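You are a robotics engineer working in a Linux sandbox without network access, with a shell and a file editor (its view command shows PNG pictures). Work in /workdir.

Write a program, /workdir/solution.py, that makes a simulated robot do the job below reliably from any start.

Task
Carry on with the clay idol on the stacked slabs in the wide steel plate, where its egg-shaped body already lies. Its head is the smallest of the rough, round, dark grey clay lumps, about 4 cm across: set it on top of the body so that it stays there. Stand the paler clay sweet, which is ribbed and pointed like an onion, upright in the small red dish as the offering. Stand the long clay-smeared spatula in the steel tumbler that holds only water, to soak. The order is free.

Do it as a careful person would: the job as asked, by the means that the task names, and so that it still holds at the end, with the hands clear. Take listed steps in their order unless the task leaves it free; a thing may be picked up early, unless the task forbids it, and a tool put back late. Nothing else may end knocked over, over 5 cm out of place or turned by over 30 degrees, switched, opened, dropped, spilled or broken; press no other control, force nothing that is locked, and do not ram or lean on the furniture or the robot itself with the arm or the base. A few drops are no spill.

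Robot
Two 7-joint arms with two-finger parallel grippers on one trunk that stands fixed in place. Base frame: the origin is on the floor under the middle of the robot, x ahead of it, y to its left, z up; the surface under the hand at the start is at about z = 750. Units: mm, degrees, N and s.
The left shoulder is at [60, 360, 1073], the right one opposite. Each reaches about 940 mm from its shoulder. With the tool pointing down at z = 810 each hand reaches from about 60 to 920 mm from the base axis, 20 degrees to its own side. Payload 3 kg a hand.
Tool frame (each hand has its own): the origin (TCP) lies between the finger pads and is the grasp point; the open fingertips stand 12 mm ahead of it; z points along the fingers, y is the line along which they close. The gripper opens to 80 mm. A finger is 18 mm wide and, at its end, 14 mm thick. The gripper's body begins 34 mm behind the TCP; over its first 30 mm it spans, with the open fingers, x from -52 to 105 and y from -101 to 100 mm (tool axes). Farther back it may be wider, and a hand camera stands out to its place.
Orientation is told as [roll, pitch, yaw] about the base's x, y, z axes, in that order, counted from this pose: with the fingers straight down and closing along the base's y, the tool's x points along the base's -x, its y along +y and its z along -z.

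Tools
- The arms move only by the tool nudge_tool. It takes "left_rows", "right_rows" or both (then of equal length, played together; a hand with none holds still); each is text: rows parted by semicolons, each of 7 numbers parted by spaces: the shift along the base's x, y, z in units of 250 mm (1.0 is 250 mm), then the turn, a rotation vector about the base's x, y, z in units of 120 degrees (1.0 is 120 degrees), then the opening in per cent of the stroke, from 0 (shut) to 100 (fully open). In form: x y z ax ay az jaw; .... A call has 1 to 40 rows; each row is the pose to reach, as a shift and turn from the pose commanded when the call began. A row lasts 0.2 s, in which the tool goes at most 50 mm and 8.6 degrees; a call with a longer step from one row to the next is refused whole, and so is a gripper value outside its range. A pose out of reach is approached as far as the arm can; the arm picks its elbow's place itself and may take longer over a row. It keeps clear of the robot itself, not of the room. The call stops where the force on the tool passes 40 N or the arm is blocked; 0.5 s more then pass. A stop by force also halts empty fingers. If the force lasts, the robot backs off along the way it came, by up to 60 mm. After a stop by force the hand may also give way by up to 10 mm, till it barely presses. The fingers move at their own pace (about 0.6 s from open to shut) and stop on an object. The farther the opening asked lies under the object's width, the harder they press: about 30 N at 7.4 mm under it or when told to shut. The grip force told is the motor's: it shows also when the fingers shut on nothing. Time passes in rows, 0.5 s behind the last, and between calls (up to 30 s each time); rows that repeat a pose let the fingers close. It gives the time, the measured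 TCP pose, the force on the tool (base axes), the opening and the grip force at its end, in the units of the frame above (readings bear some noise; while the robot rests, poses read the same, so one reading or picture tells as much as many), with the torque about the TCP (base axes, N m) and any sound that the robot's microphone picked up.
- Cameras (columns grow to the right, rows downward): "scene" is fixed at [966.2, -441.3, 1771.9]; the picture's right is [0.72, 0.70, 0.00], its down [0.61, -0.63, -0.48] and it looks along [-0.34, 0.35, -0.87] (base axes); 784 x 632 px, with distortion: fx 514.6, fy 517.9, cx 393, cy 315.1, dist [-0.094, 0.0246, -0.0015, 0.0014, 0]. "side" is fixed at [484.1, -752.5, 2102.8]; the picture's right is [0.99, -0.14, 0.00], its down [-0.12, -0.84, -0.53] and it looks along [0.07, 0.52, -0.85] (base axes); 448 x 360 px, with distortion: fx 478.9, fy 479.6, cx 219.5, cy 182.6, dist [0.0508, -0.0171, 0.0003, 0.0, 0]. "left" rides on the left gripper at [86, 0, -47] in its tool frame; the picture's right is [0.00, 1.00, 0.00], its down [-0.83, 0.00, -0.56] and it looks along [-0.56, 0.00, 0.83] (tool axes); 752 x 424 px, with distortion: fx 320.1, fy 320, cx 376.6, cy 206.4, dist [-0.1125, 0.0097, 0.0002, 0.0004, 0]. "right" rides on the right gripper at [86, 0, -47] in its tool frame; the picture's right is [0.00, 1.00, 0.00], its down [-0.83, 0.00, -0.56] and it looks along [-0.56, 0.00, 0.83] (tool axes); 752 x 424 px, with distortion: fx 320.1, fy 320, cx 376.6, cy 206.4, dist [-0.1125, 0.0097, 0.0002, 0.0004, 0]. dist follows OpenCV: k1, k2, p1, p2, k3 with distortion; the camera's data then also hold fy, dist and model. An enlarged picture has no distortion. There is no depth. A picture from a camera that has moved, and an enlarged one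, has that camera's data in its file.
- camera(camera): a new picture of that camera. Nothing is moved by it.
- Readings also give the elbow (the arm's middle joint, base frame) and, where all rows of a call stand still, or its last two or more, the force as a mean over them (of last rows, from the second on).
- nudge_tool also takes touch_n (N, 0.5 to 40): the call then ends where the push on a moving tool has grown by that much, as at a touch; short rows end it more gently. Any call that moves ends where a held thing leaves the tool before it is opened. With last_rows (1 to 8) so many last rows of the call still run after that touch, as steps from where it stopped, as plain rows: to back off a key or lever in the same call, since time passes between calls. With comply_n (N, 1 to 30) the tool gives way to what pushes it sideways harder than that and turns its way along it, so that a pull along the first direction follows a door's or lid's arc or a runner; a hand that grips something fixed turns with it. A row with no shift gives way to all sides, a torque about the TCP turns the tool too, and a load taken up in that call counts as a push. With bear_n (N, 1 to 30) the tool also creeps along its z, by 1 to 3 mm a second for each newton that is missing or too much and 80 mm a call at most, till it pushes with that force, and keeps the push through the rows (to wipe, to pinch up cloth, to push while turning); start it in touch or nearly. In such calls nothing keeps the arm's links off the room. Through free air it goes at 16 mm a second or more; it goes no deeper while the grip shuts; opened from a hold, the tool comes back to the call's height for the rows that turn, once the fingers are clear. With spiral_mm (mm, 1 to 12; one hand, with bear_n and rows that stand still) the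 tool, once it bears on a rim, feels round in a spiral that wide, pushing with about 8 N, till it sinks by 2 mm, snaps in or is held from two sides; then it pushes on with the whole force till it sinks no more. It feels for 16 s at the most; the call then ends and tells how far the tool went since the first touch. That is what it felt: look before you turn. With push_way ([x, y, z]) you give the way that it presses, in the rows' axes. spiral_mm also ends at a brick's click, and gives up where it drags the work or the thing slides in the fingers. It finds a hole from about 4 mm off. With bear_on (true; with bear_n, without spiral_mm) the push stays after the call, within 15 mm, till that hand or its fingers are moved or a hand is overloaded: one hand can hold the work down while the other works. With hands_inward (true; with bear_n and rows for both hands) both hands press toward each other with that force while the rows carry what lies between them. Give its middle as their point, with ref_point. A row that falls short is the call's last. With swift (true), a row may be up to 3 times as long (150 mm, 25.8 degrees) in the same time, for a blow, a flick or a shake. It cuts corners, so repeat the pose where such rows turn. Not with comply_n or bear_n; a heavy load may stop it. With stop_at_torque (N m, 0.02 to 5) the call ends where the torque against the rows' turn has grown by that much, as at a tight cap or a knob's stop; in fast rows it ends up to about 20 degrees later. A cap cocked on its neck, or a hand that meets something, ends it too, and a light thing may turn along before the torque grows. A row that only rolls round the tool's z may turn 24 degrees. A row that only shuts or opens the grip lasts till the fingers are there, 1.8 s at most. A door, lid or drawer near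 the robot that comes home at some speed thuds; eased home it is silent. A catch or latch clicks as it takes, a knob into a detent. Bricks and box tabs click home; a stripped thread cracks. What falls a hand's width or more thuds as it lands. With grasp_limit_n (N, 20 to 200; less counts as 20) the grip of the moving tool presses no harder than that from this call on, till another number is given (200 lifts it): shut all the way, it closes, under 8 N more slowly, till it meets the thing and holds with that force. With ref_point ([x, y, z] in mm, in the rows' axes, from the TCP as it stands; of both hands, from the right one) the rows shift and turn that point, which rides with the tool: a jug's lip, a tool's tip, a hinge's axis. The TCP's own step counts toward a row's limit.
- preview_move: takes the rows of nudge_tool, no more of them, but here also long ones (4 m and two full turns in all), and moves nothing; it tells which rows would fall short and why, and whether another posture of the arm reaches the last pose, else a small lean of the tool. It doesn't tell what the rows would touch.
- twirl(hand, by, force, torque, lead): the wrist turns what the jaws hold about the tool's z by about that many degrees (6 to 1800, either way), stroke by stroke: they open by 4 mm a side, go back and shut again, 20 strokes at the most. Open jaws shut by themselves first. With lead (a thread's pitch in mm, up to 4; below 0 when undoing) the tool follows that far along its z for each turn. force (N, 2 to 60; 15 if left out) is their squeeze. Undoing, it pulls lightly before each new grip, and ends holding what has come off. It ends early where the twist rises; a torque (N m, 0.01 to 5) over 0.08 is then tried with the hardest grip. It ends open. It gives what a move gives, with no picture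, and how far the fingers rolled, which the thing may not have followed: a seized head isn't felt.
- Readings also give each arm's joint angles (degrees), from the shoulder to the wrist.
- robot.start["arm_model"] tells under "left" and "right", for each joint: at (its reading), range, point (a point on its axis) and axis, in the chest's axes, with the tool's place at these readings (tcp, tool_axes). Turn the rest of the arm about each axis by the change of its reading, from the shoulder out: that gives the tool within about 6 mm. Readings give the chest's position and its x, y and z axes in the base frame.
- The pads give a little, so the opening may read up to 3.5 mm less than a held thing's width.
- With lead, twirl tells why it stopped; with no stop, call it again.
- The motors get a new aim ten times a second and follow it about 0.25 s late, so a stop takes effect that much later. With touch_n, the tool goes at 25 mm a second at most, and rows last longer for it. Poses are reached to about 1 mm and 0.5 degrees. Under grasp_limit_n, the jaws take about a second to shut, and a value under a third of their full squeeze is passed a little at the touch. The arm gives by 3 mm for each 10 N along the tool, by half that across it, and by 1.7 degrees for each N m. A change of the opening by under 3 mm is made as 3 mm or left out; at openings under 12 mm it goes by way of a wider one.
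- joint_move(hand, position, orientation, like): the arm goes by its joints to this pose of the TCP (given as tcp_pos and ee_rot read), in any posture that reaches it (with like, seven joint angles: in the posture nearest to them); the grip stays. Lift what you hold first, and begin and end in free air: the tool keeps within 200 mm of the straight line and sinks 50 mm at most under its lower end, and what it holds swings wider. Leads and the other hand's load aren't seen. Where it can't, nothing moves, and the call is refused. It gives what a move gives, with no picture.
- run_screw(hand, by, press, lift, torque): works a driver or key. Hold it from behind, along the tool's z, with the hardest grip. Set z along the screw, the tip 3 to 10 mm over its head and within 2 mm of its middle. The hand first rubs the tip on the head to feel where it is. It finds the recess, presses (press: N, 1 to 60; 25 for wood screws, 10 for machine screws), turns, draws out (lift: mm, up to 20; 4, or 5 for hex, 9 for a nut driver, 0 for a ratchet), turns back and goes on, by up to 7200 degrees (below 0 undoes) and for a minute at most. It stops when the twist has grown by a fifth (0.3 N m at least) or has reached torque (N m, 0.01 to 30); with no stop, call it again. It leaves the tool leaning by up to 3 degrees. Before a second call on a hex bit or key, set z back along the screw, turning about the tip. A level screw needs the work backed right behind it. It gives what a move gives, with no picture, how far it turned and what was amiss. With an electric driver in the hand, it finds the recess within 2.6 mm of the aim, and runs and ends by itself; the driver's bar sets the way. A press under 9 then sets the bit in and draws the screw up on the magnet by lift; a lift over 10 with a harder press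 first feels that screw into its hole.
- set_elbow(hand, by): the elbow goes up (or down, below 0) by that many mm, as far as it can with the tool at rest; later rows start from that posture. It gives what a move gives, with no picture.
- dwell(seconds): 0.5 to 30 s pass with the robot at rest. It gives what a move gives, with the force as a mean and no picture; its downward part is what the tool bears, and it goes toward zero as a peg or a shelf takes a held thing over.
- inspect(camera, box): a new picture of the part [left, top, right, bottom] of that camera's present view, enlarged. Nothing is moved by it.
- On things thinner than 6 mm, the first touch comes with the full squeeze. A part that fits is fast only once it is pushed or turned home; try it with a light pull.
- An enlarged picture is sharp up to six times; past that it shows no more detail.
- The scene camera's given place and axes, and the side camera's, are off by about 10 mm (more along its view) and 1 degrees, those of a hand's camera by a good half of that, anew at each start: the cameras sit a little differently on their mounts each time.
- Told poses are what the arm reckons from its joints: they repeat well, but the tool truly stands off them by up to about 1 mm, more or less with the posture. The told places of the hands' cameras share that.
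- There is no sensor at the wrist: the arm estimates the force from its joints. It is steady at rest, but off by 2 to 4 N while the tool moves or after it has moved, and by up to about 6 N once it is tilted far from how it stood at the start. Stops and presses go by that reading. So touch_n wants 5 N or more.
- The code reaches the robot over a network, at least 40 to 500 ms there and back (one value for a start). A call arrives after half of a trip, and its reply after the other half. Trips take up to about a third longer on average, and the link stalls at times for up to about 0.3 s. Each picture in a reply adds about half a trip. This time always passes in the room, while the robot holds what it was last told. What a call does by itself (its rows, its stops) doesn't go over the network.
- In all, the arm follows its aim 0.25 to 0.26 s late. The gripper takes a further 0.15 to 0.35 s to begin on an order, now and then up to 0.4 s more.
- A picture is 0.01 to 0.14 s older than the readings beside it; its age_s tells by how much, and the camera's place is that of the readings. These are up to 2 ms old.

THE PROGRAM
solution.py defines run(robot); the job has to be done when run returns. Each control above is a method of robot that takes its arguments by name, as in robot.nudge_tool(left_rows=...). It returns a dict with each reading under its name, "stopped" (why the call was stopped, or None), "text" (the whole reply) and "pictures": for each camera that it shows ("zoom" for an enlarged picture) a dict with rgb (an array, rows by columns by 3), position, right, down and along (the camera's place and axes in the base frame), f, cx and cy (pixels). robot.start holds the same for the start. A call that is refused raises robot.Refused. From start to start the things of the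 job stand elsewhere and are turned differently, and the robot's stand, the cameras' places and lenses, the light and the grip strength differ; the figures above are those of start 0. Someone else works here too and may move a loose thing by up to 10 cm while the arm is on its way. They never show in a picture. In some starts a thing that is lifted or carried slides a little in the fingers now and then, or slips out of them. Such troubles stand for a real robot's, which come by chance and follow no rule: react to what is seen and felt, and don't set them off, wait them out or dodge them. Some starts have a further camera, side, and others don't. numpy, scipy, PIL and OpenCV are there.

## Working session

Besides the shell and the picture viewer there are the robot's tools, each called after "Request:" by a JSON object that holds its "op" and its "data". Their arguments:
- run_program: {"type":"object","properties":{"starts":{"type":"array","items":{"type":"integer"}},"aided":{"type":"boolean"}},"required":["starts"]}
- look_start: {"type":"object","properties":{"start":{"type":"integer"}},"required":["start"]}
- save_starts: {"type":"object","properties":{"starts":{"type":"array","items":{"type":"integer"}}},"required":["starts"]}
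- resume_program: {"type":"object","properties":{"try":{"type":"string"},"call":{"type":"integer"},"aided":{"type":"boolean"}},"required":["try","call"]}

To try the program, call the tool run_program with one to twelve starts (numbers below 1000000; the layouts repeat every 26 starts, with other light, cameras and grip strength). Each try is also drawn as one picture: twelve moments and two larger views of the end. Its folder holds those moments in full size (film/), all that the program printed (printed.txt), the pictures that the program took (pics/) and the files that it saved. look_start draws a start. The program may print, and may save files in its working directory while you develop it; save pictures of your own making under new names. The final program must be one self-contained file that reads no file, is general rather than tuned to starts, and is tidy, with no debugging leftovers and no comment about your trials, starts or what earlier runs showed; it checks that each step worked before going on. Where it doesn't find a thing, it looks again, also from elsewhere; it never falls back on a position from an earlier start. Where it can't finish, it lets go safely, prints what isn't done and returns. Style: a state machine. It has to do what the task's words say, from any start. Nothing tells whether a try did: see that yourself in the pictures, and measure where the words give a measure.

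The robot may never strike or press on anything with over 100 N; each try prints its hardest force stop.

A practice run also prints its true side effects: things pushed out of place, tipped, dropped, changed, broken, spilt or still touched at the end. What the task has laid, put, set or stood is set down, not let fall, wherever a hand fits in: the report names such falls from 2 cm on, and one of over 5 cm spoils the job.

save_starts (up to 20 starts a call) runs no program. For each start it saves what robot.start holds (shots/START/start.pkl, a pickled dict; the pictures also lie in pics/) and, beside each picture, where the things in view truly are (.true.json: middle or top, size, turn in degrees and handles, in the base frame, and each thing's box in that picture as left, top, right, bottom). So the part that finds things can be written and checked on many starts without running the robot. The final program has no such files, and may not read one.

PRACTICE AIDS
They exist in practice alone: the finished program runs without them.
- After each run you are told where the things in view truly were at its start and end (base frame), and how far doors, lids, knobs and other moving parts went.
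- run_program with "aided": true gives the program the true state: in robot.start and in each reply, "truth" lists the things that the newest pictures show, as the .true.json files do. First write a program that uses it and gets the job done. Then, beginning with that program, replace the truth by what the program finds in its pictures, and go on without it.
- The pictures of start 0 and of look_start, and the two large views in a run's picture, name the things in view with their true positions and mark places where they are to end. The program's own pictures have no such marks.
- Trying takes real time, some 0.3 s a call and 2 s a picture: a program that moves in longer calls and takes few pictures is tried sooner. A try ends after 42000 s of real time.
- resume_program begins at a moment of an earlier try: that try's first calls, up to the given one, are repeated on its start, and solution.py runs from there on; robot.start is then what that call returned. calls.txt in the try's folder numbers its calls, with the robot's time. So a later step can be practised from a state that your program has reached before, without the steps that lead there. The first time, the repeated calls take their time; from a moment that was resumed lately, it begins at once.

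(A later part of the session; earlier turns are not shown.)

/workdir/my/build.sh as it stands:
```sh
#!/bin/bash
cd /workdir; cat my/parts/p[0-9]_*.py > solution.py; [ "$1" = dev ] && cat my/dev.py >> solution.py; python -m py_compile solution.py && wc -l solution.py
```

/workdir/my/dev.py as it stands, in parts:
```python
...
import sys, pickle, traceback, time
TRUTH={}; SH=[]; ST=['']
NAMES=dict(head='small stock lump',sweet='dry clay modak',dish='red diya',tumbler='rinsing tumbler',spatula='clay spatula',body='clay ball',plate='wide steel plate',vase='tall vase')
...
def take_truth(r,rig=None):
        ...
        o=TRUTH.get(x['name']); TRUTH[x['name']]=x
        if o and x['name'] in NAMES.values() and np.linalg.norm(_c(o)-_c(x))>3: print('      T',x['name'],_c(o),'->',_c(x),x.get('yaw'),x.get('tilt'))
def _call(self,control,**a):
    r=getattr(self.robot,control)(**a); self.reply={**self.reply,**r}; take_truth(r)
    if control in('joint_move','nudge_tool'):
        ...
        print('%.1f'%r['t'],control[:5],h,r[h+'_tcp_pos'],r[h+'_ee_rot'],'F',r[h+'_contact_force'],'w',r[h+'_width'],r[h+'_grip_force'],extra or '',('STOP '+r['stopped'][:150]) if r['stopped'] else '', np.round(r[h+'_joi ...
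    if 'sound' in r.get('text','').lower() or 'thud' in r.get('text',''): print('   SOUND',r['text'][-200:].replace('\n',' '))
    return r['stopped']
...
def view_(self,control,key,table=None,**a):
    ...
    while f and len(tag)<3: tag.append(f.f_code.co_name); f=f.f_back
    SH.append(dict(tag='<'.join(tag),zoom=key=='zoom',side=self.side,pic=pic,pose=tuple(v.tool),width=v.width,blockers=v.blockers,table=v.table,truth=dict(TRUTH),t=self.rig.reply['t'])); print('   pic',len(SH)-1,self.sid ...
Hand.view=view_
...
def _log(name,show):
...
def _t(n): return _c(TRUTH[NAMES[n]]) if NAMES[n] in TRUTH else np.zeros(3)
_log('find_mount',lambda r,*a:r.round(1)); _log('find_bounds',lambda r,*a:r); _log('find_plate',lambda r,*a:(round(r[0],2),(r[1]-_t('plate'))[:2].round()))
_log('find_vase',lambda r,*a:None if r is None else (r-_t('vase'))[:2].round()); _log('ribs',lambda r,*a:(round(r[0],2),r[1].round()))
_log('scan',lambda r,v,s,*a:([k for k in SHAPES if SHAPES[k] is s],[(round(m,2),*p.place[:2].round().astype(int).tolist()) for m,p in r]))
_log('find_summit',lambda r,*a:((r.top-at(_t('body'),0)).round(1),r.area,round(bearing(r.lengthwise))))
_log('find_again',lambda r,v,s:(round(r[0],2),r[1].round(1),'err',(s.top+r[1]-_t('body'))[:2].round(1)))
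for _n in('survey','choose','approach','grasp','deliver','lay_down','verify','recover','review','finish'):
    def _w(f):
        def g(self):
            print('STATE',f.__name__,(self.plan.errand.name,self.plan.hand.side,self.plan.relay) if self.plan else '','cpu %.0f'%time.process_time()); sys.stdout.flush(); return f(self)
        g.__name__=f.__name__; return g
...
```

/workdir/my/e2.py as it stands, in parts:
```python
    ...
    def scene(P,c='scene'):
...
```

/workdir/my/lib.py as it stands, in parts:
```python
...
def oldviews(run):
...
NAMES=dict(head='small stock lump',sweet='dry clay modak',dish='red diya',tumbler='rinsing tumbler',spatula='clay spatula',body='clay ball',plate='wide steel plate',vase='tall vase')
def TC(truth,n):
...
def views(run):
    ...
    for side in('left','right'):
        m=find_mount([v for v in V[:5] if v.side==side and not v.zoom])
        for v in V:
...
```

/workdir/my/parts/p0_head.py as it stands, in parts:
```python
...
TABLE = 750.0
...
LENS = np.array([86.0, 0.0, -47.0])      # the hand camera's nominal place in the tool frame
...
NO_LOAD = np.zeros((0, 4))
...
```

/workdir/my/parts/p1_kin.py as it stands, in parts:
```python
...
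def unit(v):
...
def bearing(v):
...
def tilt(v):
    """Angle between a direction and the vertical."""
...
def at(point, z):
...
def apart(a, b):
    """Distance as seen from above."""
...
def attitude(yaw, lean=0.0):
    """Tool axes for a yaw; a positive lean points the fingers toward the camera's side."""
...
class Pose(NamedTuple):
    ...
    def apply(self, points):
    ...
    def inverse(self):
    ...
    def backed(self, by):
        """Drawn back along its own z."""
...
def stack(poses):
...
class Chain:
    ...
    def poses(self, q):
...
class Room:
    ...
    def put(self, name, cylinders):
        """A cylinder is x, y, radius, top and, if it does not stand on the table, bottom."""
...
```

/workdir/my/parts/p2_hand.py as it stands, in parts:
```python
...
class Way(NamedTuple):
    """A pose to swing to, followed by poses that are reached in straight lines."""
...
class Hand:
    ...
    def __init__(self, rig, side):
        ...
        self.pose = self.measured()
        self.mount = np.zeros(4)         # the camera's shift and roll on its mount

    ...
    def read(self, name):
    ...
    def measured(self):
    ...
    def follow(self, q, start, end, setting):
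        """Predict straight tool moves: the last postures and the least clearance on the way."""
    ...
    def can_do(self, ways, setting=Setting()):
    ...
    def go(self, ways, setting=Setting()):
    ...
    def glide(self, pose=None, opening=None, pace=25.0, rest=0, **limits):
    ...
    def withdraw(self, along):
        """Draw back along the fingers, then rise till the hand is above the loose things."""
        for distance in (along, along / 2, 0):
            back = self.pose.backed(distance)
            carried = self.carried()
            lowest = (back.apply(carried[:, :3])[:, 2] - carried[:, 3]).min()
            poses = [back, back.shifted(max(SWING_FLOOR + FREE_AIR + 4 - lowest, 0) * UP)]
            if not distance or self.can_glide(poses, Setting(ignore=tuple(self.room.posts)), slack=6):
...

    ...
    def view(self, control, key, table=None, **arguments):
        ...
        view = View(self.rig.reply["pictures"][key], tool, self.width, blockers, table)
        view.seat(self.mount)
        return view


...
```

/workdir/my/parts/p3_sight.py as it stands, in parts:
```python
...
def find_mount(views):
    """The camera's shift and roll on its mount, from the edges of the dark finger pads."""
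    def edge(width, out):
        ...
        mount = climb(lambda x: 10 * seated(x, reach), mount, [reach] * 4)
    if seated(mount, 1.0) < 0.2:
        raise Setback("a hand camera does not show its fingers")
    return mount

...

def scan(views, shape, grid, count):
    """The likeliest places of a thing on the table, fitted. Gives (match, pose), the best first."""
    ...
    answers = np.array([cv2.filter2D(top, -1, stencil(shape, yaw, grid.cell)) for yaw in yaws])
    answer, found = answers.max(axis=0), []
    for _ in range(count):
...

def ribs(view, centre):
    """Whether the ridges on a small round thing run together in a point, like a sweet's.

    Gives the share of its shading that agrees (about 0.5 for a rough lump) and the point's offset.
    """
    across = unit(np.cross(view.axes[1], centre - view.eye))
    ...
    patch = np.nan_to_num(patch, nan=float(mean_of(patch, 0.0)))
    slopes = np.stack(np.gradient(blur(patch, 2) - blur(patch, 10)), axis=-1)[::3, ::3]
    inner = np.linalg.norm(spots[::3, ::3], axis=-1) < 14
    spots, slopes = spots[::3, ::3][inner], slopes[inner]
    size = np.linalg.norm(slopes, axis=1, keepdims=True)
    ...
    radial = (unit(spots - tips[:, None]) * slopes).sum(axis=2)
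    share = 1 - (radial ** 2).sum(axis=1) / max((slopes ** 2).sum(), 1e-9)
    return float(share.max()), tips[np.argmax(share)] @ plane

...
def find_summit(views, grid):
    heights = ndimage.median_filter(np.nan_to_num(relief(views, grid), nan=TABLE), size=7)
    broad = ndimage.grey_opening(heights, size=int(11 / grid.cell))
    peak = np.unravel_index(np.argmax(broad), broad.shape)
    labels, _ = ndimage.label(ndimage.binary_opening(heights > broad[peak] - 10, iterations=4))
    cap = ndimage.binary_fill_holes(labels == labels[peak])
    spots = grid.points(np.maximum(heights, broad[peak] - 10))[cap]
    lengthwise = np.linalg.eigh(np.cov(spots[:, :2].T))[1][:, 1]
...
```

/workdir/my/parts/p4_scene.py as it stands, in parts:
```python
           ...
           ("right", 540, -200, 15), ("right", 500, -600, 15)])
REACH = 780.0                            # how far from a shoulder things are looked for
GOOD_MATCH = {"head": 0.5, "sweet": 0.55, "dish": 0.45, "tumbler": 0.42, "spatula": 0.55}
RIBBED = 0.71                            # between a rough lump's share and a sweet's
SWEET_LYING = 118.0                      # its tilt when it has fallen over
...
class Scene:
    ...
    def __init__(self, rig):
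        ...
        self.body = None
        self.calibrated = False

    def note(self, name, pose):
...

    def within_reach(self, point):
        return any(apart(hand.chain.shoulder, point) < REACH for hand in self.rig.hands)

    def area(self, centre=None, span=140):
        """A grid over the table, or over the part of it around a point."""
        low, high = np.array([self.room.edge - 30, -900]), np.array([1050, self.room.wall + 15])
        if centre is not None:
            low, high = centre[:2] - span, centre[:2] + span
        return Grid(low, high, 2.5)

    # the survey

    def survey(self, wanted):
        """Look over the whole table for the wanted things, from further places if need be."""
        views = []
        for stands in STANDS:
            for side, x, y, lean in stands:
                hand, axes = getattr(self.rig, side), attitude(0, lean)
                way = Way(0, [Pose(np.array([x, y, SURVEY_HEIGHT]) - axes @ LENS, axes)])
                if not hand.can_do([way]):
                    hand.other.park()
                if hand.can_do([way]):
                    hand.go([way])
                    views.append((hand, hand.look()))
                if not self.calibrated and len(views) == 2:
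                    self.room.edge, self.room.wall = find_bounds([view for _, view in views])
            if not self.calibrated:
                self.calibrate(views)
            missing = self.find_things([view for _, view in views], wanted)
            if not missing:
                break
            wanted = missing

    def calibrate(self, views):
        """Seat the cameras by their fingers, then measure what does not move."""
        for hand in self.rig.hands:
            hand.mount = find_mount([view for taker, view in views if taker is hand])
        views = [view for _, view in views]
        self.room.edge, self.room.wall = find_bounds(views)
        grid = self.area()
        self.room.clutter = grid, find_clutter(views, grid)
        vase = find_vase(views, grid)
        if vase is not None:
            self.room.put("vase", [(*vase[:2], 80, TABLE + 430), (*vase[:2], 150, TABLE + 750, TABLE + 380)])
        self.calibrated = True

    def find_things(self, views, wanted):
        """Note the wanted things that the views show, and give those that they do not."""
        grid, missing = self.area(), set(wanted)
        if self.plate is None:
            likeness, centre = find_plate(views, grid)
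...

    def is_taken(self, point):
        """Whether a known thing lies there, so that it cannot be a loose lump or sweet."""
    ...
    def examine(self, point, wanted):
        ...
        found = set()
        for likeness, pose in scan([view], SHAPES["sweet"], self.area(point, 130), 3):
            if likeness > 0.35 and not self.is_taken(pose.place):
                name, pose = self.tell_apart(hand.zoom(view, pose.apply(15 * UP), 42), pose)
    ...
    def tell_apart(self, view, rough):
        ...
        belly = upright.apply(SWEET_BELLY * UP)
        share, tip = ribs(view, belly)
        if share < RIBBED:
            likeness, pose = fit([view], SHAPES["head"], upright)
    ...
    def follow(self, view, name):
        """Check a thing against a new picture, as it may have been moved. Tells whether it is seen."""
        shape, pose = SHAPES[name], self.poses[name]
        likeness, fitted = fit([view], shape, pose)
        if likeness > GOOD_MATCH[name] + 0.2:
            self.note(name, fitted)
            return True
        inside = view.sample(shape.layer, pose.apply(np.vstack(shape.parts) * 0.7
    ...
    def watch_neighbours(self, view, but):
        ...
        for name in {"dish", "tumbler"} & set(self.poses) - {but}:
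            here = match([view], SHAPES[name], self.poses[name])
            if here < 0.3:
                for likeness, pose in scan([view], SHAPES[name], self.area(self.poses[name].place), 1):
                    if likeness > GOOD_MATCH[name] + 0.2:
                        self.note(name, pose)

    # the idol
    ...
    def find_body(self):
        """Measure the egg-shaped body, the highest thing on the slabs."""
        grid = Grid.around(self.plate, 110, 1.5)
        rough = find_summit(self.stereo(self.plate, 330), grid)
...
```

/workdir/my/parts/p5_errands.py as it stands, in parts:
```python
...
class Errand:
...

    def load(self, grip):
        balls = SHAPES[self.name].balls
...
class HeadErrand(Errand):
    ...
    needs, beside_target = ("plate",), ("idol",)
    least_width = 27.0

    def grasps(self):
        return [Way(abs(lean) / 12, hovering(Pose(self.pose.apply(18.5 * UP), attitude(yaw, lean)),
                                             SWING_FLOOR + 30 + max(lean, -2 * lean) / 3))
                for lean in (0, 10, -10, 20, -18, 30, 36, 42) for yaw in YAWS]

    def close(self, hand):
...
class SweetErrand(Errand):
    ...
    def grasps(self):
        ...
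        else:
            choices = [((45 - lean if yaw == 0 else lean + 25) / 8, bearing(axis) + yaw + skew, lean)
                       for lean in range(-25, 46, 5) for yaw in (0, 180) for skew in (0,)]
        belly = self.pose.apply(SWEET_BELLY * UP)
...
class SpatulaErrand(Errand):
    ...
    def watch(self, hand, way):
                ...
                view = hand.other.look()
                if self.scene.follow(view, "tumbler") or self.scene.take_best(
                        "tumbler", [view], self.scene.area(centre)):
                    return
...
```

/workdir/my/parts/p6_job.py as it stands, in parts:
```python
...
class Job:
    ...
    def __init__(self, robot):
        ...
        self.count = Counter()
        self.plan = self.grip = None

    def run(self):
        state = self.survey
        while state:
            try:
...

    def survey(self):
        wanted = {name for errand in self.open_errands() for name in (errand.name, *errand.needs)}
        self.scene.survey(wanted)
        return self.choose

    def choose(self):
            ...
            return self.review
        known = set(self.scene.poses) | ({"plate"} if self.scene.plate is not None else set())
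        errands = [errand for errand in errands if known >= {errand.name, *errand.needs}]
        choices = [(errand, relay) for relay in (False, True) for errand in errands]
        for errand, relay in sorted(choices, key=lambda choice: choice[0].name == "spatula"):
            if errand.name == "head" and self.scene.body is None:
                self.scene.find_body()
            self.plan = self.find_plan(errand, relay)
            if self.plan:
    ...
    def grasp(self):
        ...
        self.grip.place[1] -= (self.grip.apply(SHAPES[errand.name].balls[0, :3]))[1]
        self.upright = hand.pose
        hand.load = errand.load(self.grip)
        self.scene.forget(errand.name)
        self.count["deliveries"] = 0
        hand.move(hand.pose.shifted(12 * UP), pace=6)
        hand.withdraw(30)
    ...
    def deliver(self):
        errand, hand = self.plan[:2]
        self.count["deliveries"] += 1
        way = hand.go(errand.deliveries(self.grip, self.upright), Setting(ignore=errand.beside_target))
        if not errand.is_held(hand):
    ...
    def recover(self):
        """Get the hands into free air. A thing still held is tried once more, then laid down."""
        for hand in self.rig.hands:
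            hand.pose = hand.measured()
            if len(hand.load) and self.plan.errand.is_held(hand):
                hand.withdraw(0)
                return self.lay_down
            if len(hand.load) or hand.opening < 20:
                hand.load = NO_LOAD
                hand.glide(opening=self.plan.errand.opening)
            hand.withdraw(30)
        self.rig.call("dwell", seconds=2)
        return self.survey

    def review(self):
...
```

View /workdir/my/a.png

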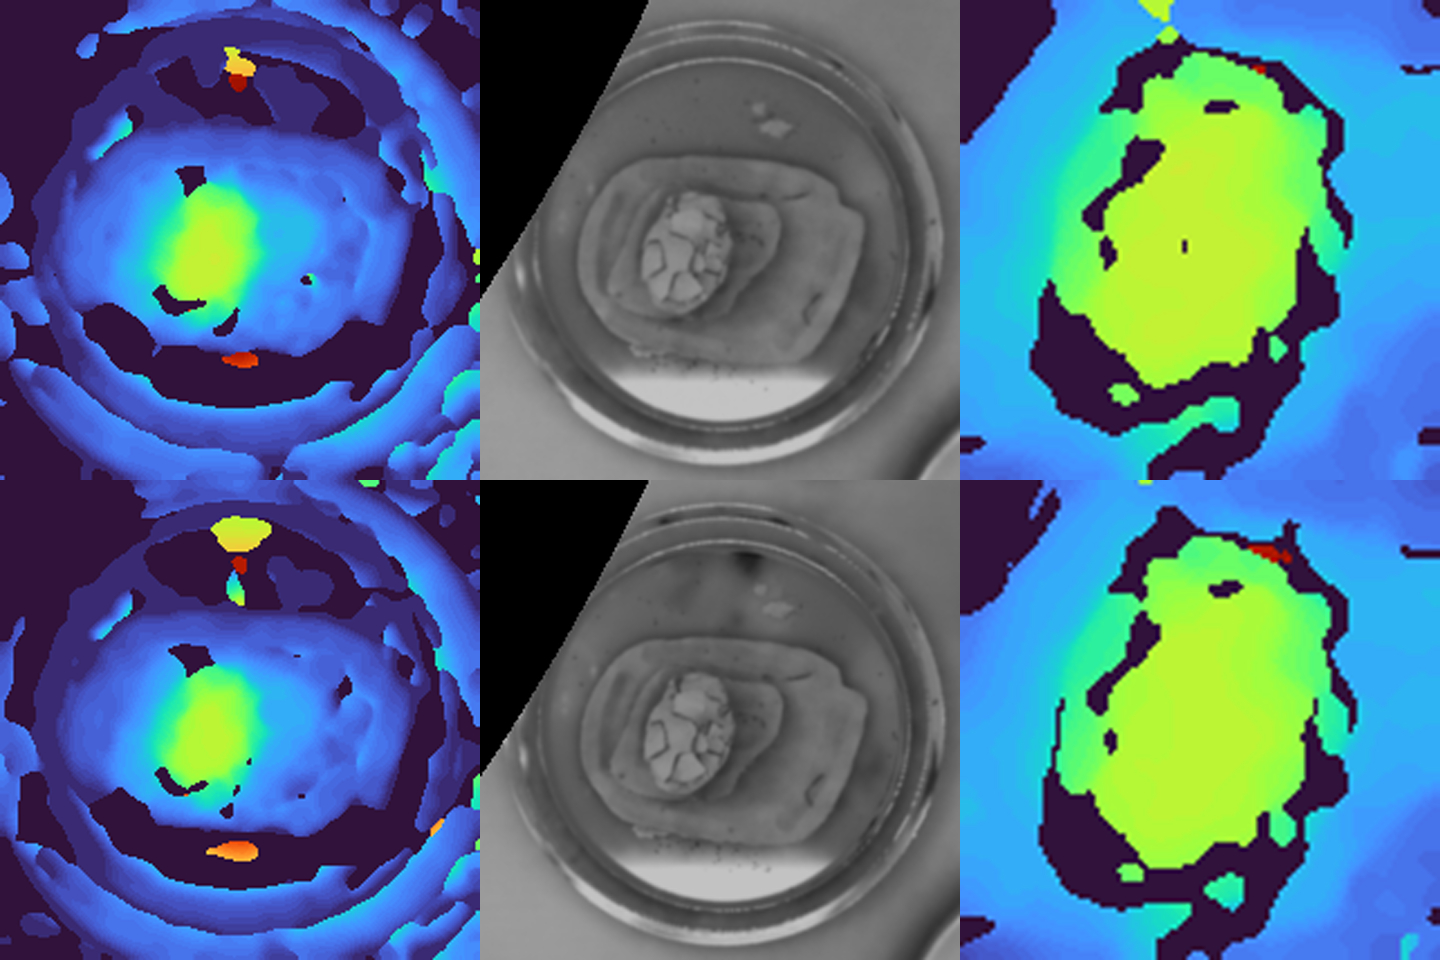

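```bash
cd /workdir; python - <<'E'
import json,glob
T={}
for f in glob.glob('shots/0/pics/*.true.json')+glob.glob('shots/0/*.true.json'):
    d=json.load(open(f)); 
    for x in (d if isinstance(d,list) else d.get('things',d.get('truth',[]))): T[x['name']]=x
for n,x in T.items():
    c=x.get('centre',x.get('top',x.get('middle')))
    if c and 150<c[0]<1150: print(n,c,x.get('size'))
E
python - <<'E'
import sys; sys.path.insert(0,'/workdir/my')
from lib import *
def feats(view, centre):
    across = unit(np.cross(view.axes[1], centre - view.eye))
    plane = np.array([across, unit(np.cross(centre - view.eye, across))])
    spots = np.mgrid[-18:18.1:0.25, -18:18.1:0.25].transpose(1, 2, 0)
    patch = view.read(view.layers["shade"], view.pixels(centre + spots @ plane))
    patch = np.nan_to_num(patch, nan=float(mean_of(patch, 0.0)))
    out=[]
    inner = np.linalg.norm(spots, axis=-1) < 13
    for a,b in ((2,10),(3,8),(4,16)):
        d=blur(patch,a)-blur(patch,b); out.append(d[inner].std())
    out.append(np.exp(patch[inner].mean()-view.table[1]))
    return np.round(out,3)
R=[]
for run in sorted(glob.glob('/workdir/runs/009_*')): R.append(oldviews(os.path.basename(run)))
R+=[views('010_start1'),views('010_start4')]
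for V in R:
    for v in V:
        if v.zoom:
            for n in('head','sweet'):
                c=TC(v.truth,n)
                if c is None: continue
                if n=='sweet': c=c-[0,0,10]
                p=v.pixels(c[None])[0]; H,W=v.rgb.shape[:2]
                if abs(p[0]-W/2)<60 and abs(p[1]-H/2)<60 and 'stereo' not in v.tag:
                    s,t=ribs(v,c); print(n,v.tag[:12],'obl',round(tilt(v.eye-c)),'d',round(np.linalg.norm(v.eye-c)),round(s,2),feats(v,c))
E
```

```text
small stock lump [445.0, -70.0, 766.0] None
clay ball [730.0, 6.0, 797.0] None
dry clay modak [360.0, 118.0, 772.0] [39.0, 39.0, 45.0]
red diya [379.0, -317.0, 756.0] [35.0, 35.0]
clay spatula [410.0, 381.0, 765.0] [207.0, 27.0, 40.0]
rinsing tumbler [468.0, -138.0, 799.0] [70.0, 68.0, 98.0]
yellow flower bunch [809.0, 421.0, 1105.0] [203.0, 241.0, 686.0]
small steel bowl [668.0, 298.0, 768.0] [108.0, 105.0, 37.0]
string lights lead [428.0, 535.0, 1170.0] None
tall vase [809.0, 438.0, 963.0] [132.0, 132.0, 427.0]
newspaper sheet [675.0, -345.0, 750.0] None
red lamp dish [379.0, -317.0, 762.0] [72.0, 68.0, 24.0]
socket switch [350.0, 533.0, 1022.0] None
small clay slab [730.0, 6.0, 774.0] None
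large clay slab [732.0, 24.0, 761.0] None
wide steel plate [721.0, 26.0, 759.0] [320.0, 320.0, 19.0]
009_start0 left [  4.51   0.16 -11.48   0.05]
009_start0 right [-2.28  3.54  8.59  0.12]
009_start4 left [-1.64 -0.51 -2.22  0.32]
009_start4 right [ 2.76 -7.39 -3.33  1.01]Traceback (most recent call last):
  File "<stdin>", line 16, in <module>
  File "/workdir/my/lib.py", line 14, in oldviews
    m=find_mount([v for v in V if v.side==side and v.tag in('survey','final')]); print(run,side,m.round(2))
  File "/workdir/my/parts/p3_sight.py", line 160, in find_mount
    raise Setback("a hand camera does not show its fingers")
lib.Setback: a hand camera does not show its fingers
```

```bash
cd /workdir; ls runs | grep 009; python - <<'E'
import sys; sys.path.insert(0,'/workdir/my')
from lib import *
for run in sorted(glob.glob('/workdir/runs/009_*')):
    S=shots(os.path.basename(run)); print(run,[(s['tag'],s['side'][0]) for s in S if not s['zoom']][:8])
E
python - <<'E'
import json,glob
T={}
for f in glob.glob('/workdir/shots/*/pics/*.true.json'):
    d=json.load(open(f)); 
    for x in (d if isinstance(d,list) else d.get('things',d.get('truth',[]))): T.setdefault(x['name'],x)
for n,x in T.items():
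    c=x.get('centre',x.get('top',x.get('middle')))
    if 'clay' in n or 'lump' in n or 'tumbler' in n or 'dish' in n or 'spat' in n: print(n,c,x.get('size'))
E
```

```text
009_start0
009_start4
009_start8
/workdir/runs/009_start0 [('survey', 'l'), ('survey', 'r'), ('hover head', 'l'), ('around head', 'l'), ('held head', 'l'), ('body0', 'l'), ('body1', 'l'), ('body2', 'l')]
/workdir/runs/009_start4 [('survey', 'l'), ('survey', 'r'), ('hover head', 'l'), ('around head', 'l'), ('held head', 'l'), ('body0', 'l'), ('body1', 'l'), ('body2', 'l')]
/workdir/runs/009_start8 [('survey', 'l'), ('survey', 'r'), ('hover sweet', 'r'), ('around sweet', 'r'), ('held sweet', 'r'), ('hover dish', 'r'), ('low sweet', 'r'), ('done sweet', 'r')]
small stock lump [445.0, 30.0, 766.0] None
clay ball [730.0, 106.0, 797.0] None
dry clay modak [491.0, 106.0, 772.0] [39.0, 39.0, 45.0]
clay spatula [411.0, 398.0, 765.0] [207.0, 27.0, 40.0]
rinsing tumbler [419.0, -204.0, 799.0] [70.0, 68.0, 98.0]
red lamp dish [406.0, -360.0, 762.0] [72.0, 68.0, 24.0]
small clay slab [730.0, 106.0, 774.0] None
large clay slab [732.0, 124.0, 761.0] None
clay scrap [818.0, 309.0, 757.0] None
```

```bash
cd /workdir; python - <<'E'
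import sys; sys.path.insert(0,'/workdir/my')
from lib import *
S=shots('009_start8'); S2=shots('010_start1')
sheet([S[0]['pic']['rgb'],S[1]['pic']['rgb'],S2[1]['pic']['rgb'],S2[3]['pic']['rgb']],2,900)
E
```

```text
(no output)
```

View /workdir/my/a.png

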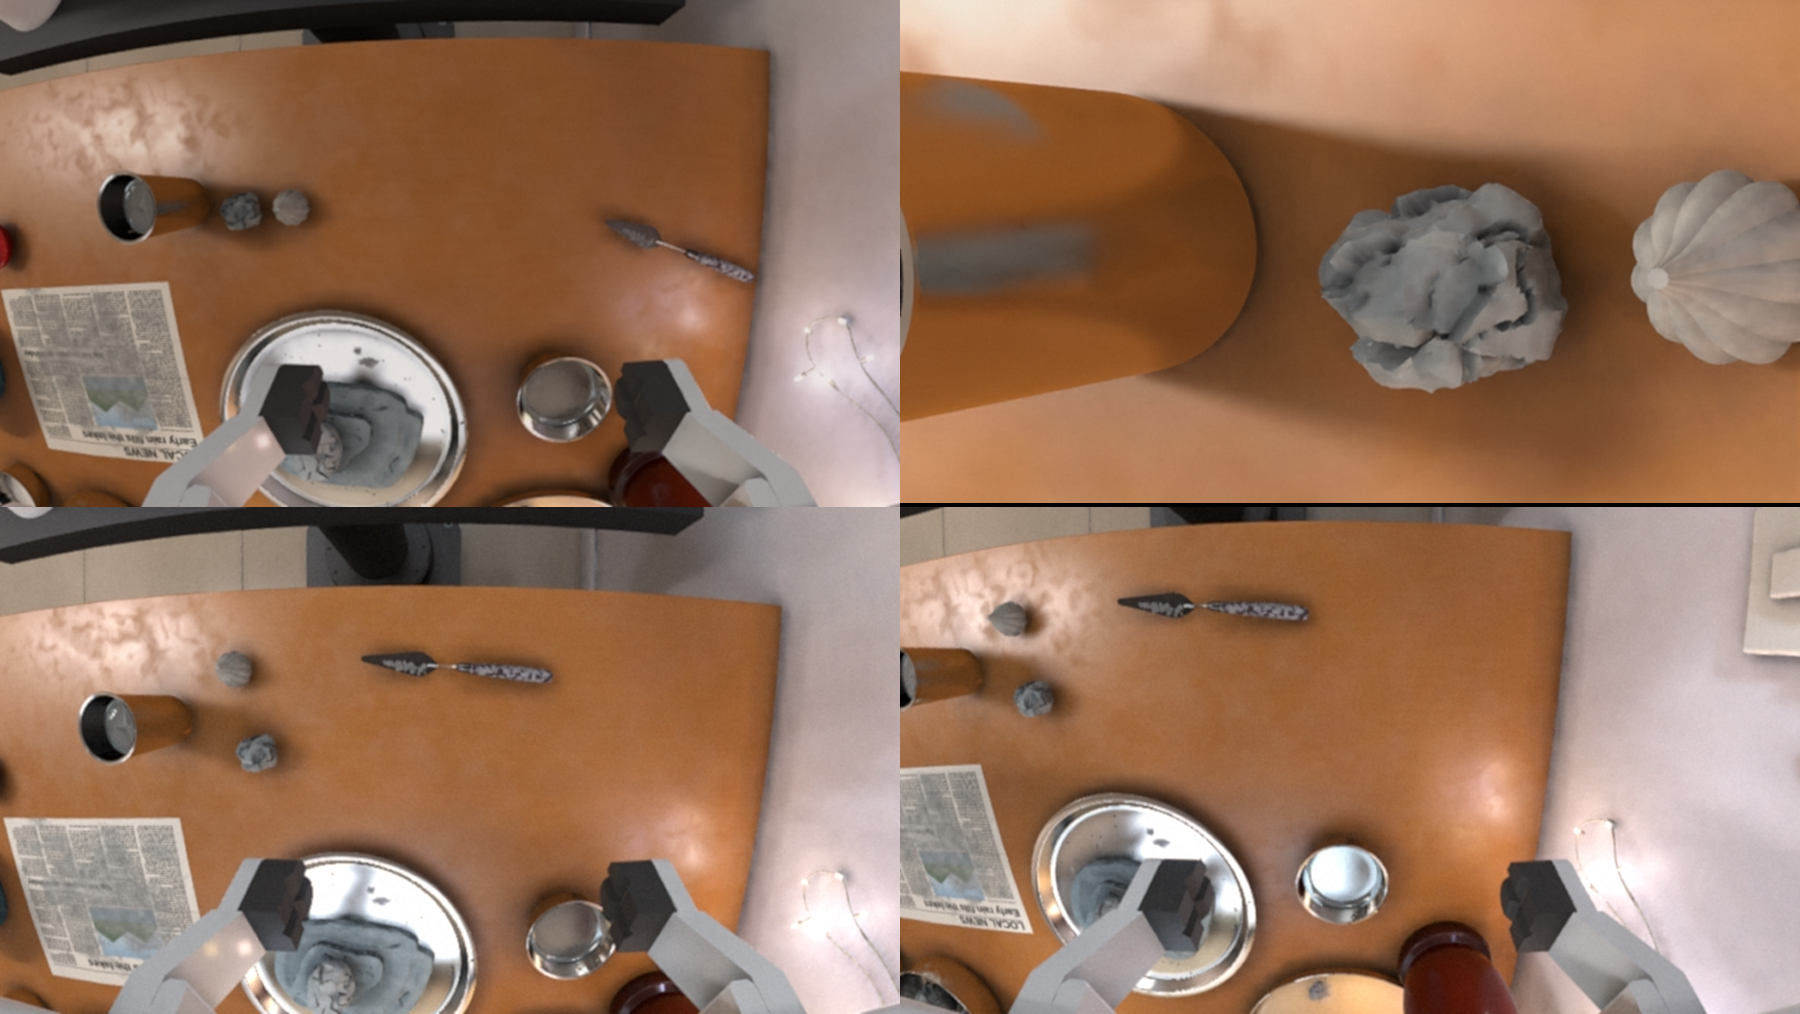

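```bash
cd /workdir; sed -i "s/if v.side==side and v.tag in('survey','final')\]); print(run,side,m.round(2))/if v.side==side and not v.zoom and 'held' not in v.tag and v.width>50][:5])/" my/lib.py; cat > my/t6.py <<'E'
import sys; sys.path.insert(0,'/workdir/my')
from lib import *
def feats(view, centre):
    across = unit(np.cross(view.axes[1], centre - view.eye))
    plane = np.array([across, unit(np.cross(centre - view.eye, across))])
    spots = np.mgrid[-18:18.1:0.25, -18:18.1:0.25].transpose(1, 2, 0)
    patch = view.read(view.layers["shade"], view.pixels(centre + spots @ plane))
    patch = np.nan_to_num(patch, nan=float(mean_of(patch, 0.0)))
    out=[]
    inner = np.linalg.norm(spots, axis=-1) < 13
    for a,b in ((2,10),(3,8),(4,16)):
        d=blur(patch,a)-blur(patch,b); out.append(d[inner].std())
    out.append(np.exp(patch[inner].mean()-view.table[1]))
    return np.round(out,3)
for run in sys.argv[1:]:
    try: V=oldviews(run) if run<'010' else views(run)
    except Setback as e: print(run,e); continue
    for v in V:
        if v.zoom:
            for n in('head','sweet'):
                c=TC(v.truth,n)
                if c is None: continue
                if n=='sweet': c=c-[0,0,10]
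                p=v.pixels(c[None])[0]; H,W=v.rgb.shape[:2]
                if abs(p[0]-W/2)<60 and abs(p[1]-H/2)<60 and 'stereo' not in v.tag and c[2]<790:
                    s,t=ribs(v,c); print(run[4:],n,v.tag[:12],'obl',round(tilt(v.eye-c)),'d',round(np.linalg.norm(v.eye-c)),round(s,2),feats(v,c))
E
python my/t6.py 009_start0 009_start4 009_start8 010_start1 010_start4
```

```text
start0 head survey obl 36 d 527 0.64 [0.125 0.085 0.123 0.841]
start0 sweet survey obl 15 d 445 0.76 [0.036 0.024 0.039 0.952]
start0 head hover head obl 2 d 196 0.62 [0.139 0.094 0.129 0.836]
start4 head survey obl 36 d 513 0.62 [0.145 0.099 0.133 0.697]
start4 sweet survey obl 20 d 448 0.8 [0.037 0.026 0.038 0.797]
start4 head hover head obl 29 d 173 0.61 [0.116 0.079 0.111 0.699]
start4 sweet hover sweet obl 29 d 182 0.88 [0.038 0.026 0.037 0.698]
start4 sweet done sweet obl 30 d 176 0.84 [0.039 0.027 0.047 0.649]
start8 head survey obl 30 d 483 0.65 [0.095 0.065 0.098 0.818]
start8 head survey obl 32 d 486 0.86 [0.267 0.18  0.316 0.387]
start8 sweet hover sweet obl 27 d 175 0.86 [0.028 0.019 0.026 0.894]
start8 sweet done sweet obl 28 d 170 0.88 [0.049 0.033 0.058 0.743]
start1 sweet examine<find obl 1 d 199 0.76 [0.039 0.026 0.04  0.908]
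start1 sweet examine<is_d obl 1 d 193 0.73 [0.039 0.026 0.05  0.77 ]
start4 sweet examine<find obl 1 d 205 0.68 [0.031 0.021 0.031 0.92 ]
start4 head examine<find obl 2 d 203 0.63 [0.127 0.086 0.119 0.734]
start4 head examine<find obl 2 d 203 0.62 [0.133 0.09  0.123 0.681]
start4 sweet examine<find obl 1 d 205 0.65 [0.024 0.016 0.026 0.908]
start4 head examine<find obl 3 d 204 0.62 [0.129 0.087 0.122 0.714]
start4 head examine<find obl 2 d 203 0.62 [0.131 0.089 0.121 0.756]
start4 sweet examine<find obl 1 d 205 0.66 [0.026 0.017 0.028 0.895]
start4 head examine<find obl 2 d 203 0.63 [0.134 0.091 0.126 0.713]
start4 head examine<find obl 3 d 204 0.62 [0.134 0.091 0.123 0.732]
start4 head examine<find obl 2 d 202 0.63 [0.134 0.091 0.124 0.713]
```

```bash
cd /workdir; python - <<'E'
import re
def sub(f,a,b,n=1):
    p='my/parts/'+f; s=open(p).read(); assert s.count(a)>=1,(f,a); open(p,'w').write(s.replace(a,b) if n==0 else s.replace(a,b,n))
S='p3_sight.py'
sub(S,'''def ribs(view, centre):
    """Whether the ridges on a small round thing run together in a point, like a sweet's.

    Gives the share of its shading that agrees (about 0.5 for a rough lump) and the point's offset.
    """''','''def ribs(view, centre):
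    """Read the shading of a small round thing as ribs that run together in a point.

    Gives the roughness that such ribs do not explain, and the point's offset from the centre.
    """''')
sub(S,'''    slopes = np.stack(np.gradient(blur(patch, 2) - blur(patch, 10)), axis=-1)[::3, ::3]
    inner = np.linalg.norm(spots[::3, ::3], axis=-1) < 14
''','''    detail = blur(patch, 2) - blur(patch, 10)
    slopes = np.stack(np.gradient(detail), axis=-1)[::3, ::3]
    inner = np.linalg.norm(spots[::3, ::3], axis=-1) < 13.5
''')
sub(S,'''    share = 1 - (radial ** 2).sum(axis=1) / max((slopes ** 2).sum(), 1e-9)
    return float(share.max()), tips[np.argmax(share)] @ plane''','''    misfit = (radial ** 2).sum(axis=1) / max((slopes ** 2).sum(), 1e-9)
    return float(detail[::3, ::3][inner].std() * np.sqrt(2 * misfit.min())), tips[np.argmin(misfit)] @ plane''')
sub(S,'''def scan(views, shape, grid, count):''','''def scan(views, shape, grid, count, allowed):''')
sub(S,'''    answer, found = answers.max(axis=0), []''','''    answer, found = answers.max(axis=0) * allowed, []''')
sub(S,'''    broad = ndimage.grey_opening(heights, size=int(11 / grid.cell))
    peak = np.unravel_index(np.argmax(broad), broad.shape)
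    labels, _ = ndimage.label(ndimage.binary_opening(heights > broad[peak] - 10, iterations=4))
    cap = ndimage.binary_fill_holes(labels == labels[peak])
''','''    reach = int(8 / grid.cell)
    disc = np.hypot(*np.mgrid[-reach:reach + 1, -reach:reach + 1]) <= reach + 0.3
    broad = ndimage.grey_opening(ndimage.grey_closing(heights, size=5), footprint=disc, mode="constant")
    peak = np.unravel_index(np.argmax(broad), broad.shape)
    labels, _ = ndimage.label(broad > broad[peak] - 10)
    cap = ndimage.binary_fill_holes(labels == labels[peak])
''')
S='p4_scene.py'
sub(S,'''REACH = 780.0  ''','''REACH = 700.0  ''')
sub(S,'''RIBBED = 0.71                            # between a rough lump's share and a sweet's''','''ROUGH = 0.048                            # between the sweet's roughness and a lump's''')
sub(S,'''    def within_reach(self, point):
        return any(apart(hand.chain.shoulder, point) < REACH for hand in self.rig.hands)

    def area(self, centre=None, span=140):
        """A grid over the table, or over the part of it around a point."""
        low, high = np.array([self.room.edge - 30, -900]), np.array([1050, self.room.wall + 15])
        if centre is not None:
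            low, high = centre[:2] - span, centre[:2] + span
        return Grid(low, high, 2.5)
''','''    def table_grid(self):
        return Grid((self.room.edge - 30, -900), (1050, self.room.wall + 15), 2.5)

    def candidates(self, views, name, count, near=None):
        """The likeliest places of a thing within the arms' reach, or only around a point."""
        grid = self.table_grid() if near is None else Grid.around(near, 150, 2.5)
        reach = np.min([grid.distance(hand.chain.shoulder) for hand in self.rig.hands], axis=0)
        allowed = (reach < REACH) & (grid.x > self.room.edge) & (grid.y < self.room.wall)
        return scan(views, SHAPES[name], grid, count, allowed)
''')
a=open('my/parts/'+S).read()
i=a.index('    # the survey'); j=a.index('    def is_taken')
a=a[:i]+'''    # the survey

    def stand(self, hand, eye, lean):
        """Bring a hand's camera to a place, looking ahead and down. Tells whether that is possible."""
        axes = attitude(0, lean)
        ways = [Way(0, [Pose(np.array(eye, float) - axes @ LENS, axes)])]
        if not hand.can_do(ways):
            hand.other.park()
        return hand.can_do(ways) and bool(hand.go(ways))

    def calibrate(self, hand):
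        """Seat a camera by its fingers, seen against the bare front of the table."""
        for x, y, lean in ((290, 200, 35), (330, 120, 45), (290, 280, 40), (370, 200, 25)):
            if self.stand(hand, (x, y * hand.chain.outward, TABLE + 330), lean):
                views = []
                for opening in (45, 80):
                    hand.glide(opening=opening, rest=2)
                    views.append(hand.look())
                contrast, mount = find_mount(views)
                if contrast > 0.3:
                    hand.mount = mount
                    return
        raise Setback(f"the {hand.side} camera does not show its fingers clearly")

    def survey(self, wanted):
        """Look over the whole table for the wanted things, from further places if need be."""
        views = []
        for stands in STANDS:
            for side, x, y, lean in stands:
                hand = getattr(self.rig, side)
                if self.stand(hand, (x, y, SURVEY_HEIGHT), lean):
                    views.append(hand.look())
                if self.room.clutter is None and len(views) >= 2:
                    self.room.edge, self.room.wall = find_bounds(views)
            if self.room.clutter is None:
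                self.furnish(views)
            wanted = self.find_things(views, wanted)
            if not wanted:
                break

    def furnish(self, views):
        """Tell the planner about the things that are no part of the job."""
        grid = self.table_grid()
        self.room.clutter = grid, find_clutter(views, grid)
        vase = find_vase(views, grid)
        if vase is not None:
            self.room.put("vase", [(*vase[:2], 80, TABLE + 430), (*vase[:2], 150, TABLE + 750, TABLE + 380)])

    def find_things(self, views, wanted):
        """Note the wanted things that the views show, and give those that they do not."""
        if self.plate is None:
            likeness, centre = find_plate(views, self.table_grid())
            if likeness > 1.0:
                self.plate = centre
                self.room.put("plate", [(*centre[:2], PLATE_RADIUS + 3, PLATE_RIM)])
                self.room.put("idol", [(*centre[:2], 75, TABLE + 105)])
        for name in wanted & {"dish", "tumbler", "spatula"}:
            if not self.take_best(name, views):
                self.poses.pop(name, None)
        round_ones = wanted & {"head", "sweet"}
        for name in round_ones:
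            self.forget(name)
        for likeness, pose in self.candidates(views, "sweet", 6) if round_ones else ():
            if round_ones and likeness > 0.3 and not self.is_taken(pose.place):
                round_ones -= self.examine(pose.place, round_ones)
        return wanted - self.known()

    def known(self):
        return set(self.poses) | ({"plate"} if self.plate is not None else set())

    def take_best(self, name, views, near=None, margin=0.0):
        """Note a thing where it matches best. Tells whether it matches well there."""
        for likeness, pose in self.candidates(views, name, 3 if near is None else 1, near)[:1]:
            if likeness > GOOD_MATCH[name] + margin:
                self.note(name, pose)
                return True
        return False

'''+a[j:]
open('my/parts/'+S,'w').write(a)
sub(S,'''        self.calibrated = False
''','')
sub(S,'''        for likeness, pose in scan([view], SHAPES["sweet"], self.area(point, 130), 3):
            if likeness > 0.35 and not self.is_taken(pose.place):''','''        for likeness, pose in self.candidates([view], "sweet", 3, point):
            if likeness > 0.45 and wanted - found and not self.is_taken(pose.place):''')
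sub(S,'''        share, tip = ribs(view, belly)
        if share < RIBBED:''','''        roughness, tip = ribs(view, belly)
        if roughness > ROUGH:''')
sub(S,'''        shape, pose = SHAPES[name], self.poses[name]
        likeness, fitted = fit([view], shape, pose)
''','''        shape, pose = SHAPES[name], self.poses[name]
        if np.isnan(outline_match(view, shape, pose)):
            shape = shape._replace(parts=shape.parts[:1])
        likeness, fitted = fit([view], shape, pose)
''')
sub(S,'''            here = match([view], SHAPES[name], self.poses[name])
            if here < 0.3:
                for likeness, pose in scan([view], SHAPES[name], self.area(self.poses[name].place), 1):
                    if likeness > GOOD_MATCH[name] + 0.2:
                        self.note(name, pose)
''','''            if match([view], SHAPES[name], self.poses[name]) < 0.3:
                self.take_best(name, [view], self.poses[name].place, margin=0.2)
''')
sub(S,'''        grid = Grid.around(self.plate, 110, 1.5)''','''        grid = Grid.around(self.plate, 85, 1.5)''')
S='p3_sight.py'
sub(S,'''    """The camera's shift and roll on its mount, from the edges of the dark finger pads."""''','''    """Fit the edges of the dark finger pads. Gives their contrast and the camera's shift and roll."""''')
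sub(S,'''    if seated(mount, 1.0) < 0.2:
        raise Setback("a hand camera does not show its fingers")
    return mount''','''    return seated(mount, 1.0), mount''')
S='p2_hand.py'
sub(S,'''        self.mount = np.zeros(4)         # the camera's shift and roll on its mount''','''        self.mount = None                # the camera's shift and roll on its mount''')
sub(S,'''        view.seat(self.mount)
''','''        if self.mount is not None:
            view.seat(self.mount)
''')
sub(S,'''        """Draw back along the fingers, then rise till the hand is above the loose things."""
        for distance in (along, along / 2, 0):
            back = self.pose.backed(distance)
            carried = self.carried()
            lowest = (back.apply(carried[:, :3])[:, 2] - carried[:, 3]).min()
''','''        """Draw back along the fingers, then rise till the hand is above the loose things."""
        carried = self.carried()
        for distance in (along, along / 2, 0):
            back = self.pose.backed(distance)
            lowest = (back.apply(carried[:, :3])[:, 2] - carried[:, 3]).min()
''')
S='p5_errands.py'
sub(S,'''bearing(axis) + yaw + skew, lean)
                       for lean in range(-25, 46, 5) for yaw in (0, 180) for skew in (0,)]''','''bearing(axis) + yaw, lean)
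                       for lean in range(-25, 46, 5) for yaw in (0, 180)]''')
sub(S,'''                if self.scene.follow(view, "tumbler") or self.scene.take_best(
                        "tumbler", [view], self.scene.area(centre)):''','''                if self.scene.follow(view, "tumbler") or self.scene.take_best("tumbler", [view], centre):''')
S='p6_job.py'
sub(S,'''        self.plan = self.grip = None
''','''        self.plan = None
        self.grip = self.grasped_at = None
''')
sub(S,'''        state = self.survey
''','''        state = self.calibrate
''')
sub(S,'''    def survey(self):
        wanted = {name for errand in self.open_errands() for name in (errand.name, *errand.needs)}
        self.scene.survey(wanted)
        return self.choose
''','''    def calibrate(self):
        for hand in self.rig.hands:
            if hand.mount is None:
                self.scene.calibrate(hand)
        return self.survey

    def survey(self):
        wanted = {name for errand in self.open_errands() for name in (errand.name, *errand.needs)}
        self.scene.survey(wanted)
        return self.choose

    def find_target(self):
        """The place for the thing in the hand has been lost from sight."""
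        errand = self.plan.errand
        self.scene.survey(set(errand.needs))
        if not self.scene.known() >= set(errand.needs):
            return self.lay_down
        errand.prepare()
        return self.deliver
''')
sub(S,'''        known = set(self.scene.poses) | ({"plate"} if self.scene.plate is not None else set())
        errands = [errand for errand in errands if known >= {errand.name, *errand.needs}]''','''        errands = [errand for errand in errands if self.scene.known() >= {errand.name, *errand.needs}]''')
sub(S,'''            if errand.name == "head" and self.scene.body is None:
                self.scene.find_body()
''','''            errand.prepare()
''')
sub(S,'self.upright','self.grasped_at',0)
sub(S,'''        self.count["deliveries"] = 0
''','''        self.count["mishaps in hand"] = 0
''')
sub(S,'''        self.count["deliveries"] += 1
''','')
sub(S,'''        """Get the hands into free air. A thing still held is tried once more, then laid down."""
        for hand in self.rig.hands:
            hand.pose = hand.measured()
            if len(hand.load) and self.plan.errand.is_held(hand):
                hand.withdraw(0)
                return self.lay_down
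            if len(hand.load) or hand.opening < 20:
                hand.load = NO_LOAD
                hand.glide(opening=self.plan.errand.opening)
            hand.withdraw(30)
        self.rig.call("dwell", seconds=2)
        return self.survey
''','''        """Get the hands into free air. A thing still held is tried twice more, then laid down."""
        for hand in self.rig.hands:
            hand.pose = hand.measured()
        if self.plan:
            errand, hand = self.plan[:2]
            if len(hand.load) and errand.is_held(hand):
                self.count["mishaps in hand"] += 1
                hand.withdraw(0)
                again = self.count["mishaps in hand"] < 3 and not self.plan.relay
                return self.find_target if again else self.lay_down
            hand.load = NO_LOAD
            hand.glide(opening=errand.opening)
            hand.withdraw(30)
            self.plan = None
        self.rig.call("dwell", seconds=2)
        return self.calibrate
''')
S='p5_errands.py'
sub(S,'''    def load(self, grip):''','''    def prepare(self):
        """Measure what the survey does not tell about the thing's place."""

    def load(self, grip):''')
sub(S,'''    least_width = 27.0

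''','''    least_width = 27.0

    def prepare(self):
        if self.scene.body is None:
            self.scene.find_body()

''')
# dev
p='my/dev.py'; s=open(p).read()
s=s.replace("_log('find_mount',lambda r,*a:r.round(1))","_log('find_mount',lambda r,*a:(round(r[0],2),r[1].round(1)))")
s=s.replace("(round(r[0],2),r[1].round()))\n_log('scan'","(round(r[0],3),r[1].round()))\n_log('scan'")
s=s.replace("for _n in('survey',","for _n in('calibrate','find_target','survey',")
s=s.replace("truth=dict(TRUTH),t=","mount=self.mount,truth=dict(TRUTH),t=")
s=s.replace("""    if 'sound' in""","""    for hand in self.hands:
        if len(hand.load) and HELD[0] and any(x['name']==NAMES[HELD[0]] for x in r.get('truth') or []):
            p=hand.measured().inverse().apply(_t(HELD[0]))
            if HELD[1] is None or np.linalg.norm(p-HELD[1])>2.5: print('      INHAND',HELD[0],p.round(1),'' if HELD[1] is None else 'SLID'); HELD[1]=p
    if 'sound' in""")
s=s.replace("TRUTH={};","HELD=[None,None]; TRUTH={};")
s=s.replace("            print('STATE'","            if f.__name__=='grasp': HELD[:]=[self.plan.errand.name,None]\n            print('STATE'")
s=s.replace("if o and x['name'] in NAMES.values() and","if o and x['name'] in NAMES.values() and not (rig and any(len(h.load) for h in rig.hands) and x['name']==NAMES.get(HELD[0])) and")
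s=s.replace("self.reply={**self.reply,**r}; take_truth(r)","self.reply={**self.reply,**r}; take_truth(r,self)")
open(p,'w').write(s)
p='my/lib.py'; s=open(p).read()
s=s.replace("v.width>50][:5])","v.width>50][:5])[1]").replace("m=find_mount([v for v in V[:5] if v.side==side and not v.zoom])","m=V[-1].mount if 0 else next((v.mount for v in V if v.side==side and v.mount is not None),None)\n        if m is None: m=find_mount([v for v in V[:5] if v.side==side and not v.zoom])[1]")
open(p,'w').write(s)
E
my/build.sh dev
python - <<'E'
import sys; sys.path.insert(0,'/workdir/my')
from lib import *
for run,i0 in (('010_start1',15),('010_start4',17)):
    V=views(run); c=TC(V[i0].truth,'plate'); b=TC(V[i0].truth,'body')
    for vs,g in ((V[i0:i0+4],Grid.around(c,85,1.5)),(V[i0+5:i0+12:2],Grid.around(b,55,1.0))):
        t=time.time(); s=find_summit(vs,g); print((s.top-at(b,0)).round(1),s.area,bearing(s.lengthwise),time.time()-t)
V=views('010_start1'); s=find_summit(V[32:39:2],Grid.around(b+[50,50,0],55,1.0)); print(s.top,s.area,TC(V[32].truth,'head'))
import pickle
for n in (0,1,4,8):
    st=pickle.load(open(f'shots/{n}/start.pkl','rb'))
    class R: start=st
    rig=Rig(R)
    for hand in rig.hands:
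        print(n,hand.side,[hand.can_do([Way(0,[Pose(np.array([x,y*hand.chain.outward,TABLE+330.])-attitude(0,l)@LENS,attitude(0,l))])]) for x,y,l in ((290, 200, 35), (330, 120, 45), (290, 280, 40), (370, 200, 25))])
E
```

```text
1822 solution.py
[ 1.00e-01 -2.60e+00  8.14e+02] 2493.0 160.29771935344516 0.9957859516143799
[ 8.00e-01 -7.00e-01  8.14e+02] 2253.0 159.90260972911236 1.3627564907073975
[  1.   -1.2 812.5] 2576.25 159.91777184414772 0.8251283168792725
[1.100e+00 4.000e-01 8.125e+02] 2323.0 160.79469526321608 0.9159040451049805
[733.48901099  53.38186813 847.        ] 728.0 [732.  55. 832.]
0 left [True, True, True, True]
0 right [True, True, True, True]
1 left [True, True, True, True]
1 right [True, True, True, True]
4 left [True, True, True, True]
4 right [True, True, True, True]
8 left [True, True, True, True]
8 right [True, True, True, True]
```

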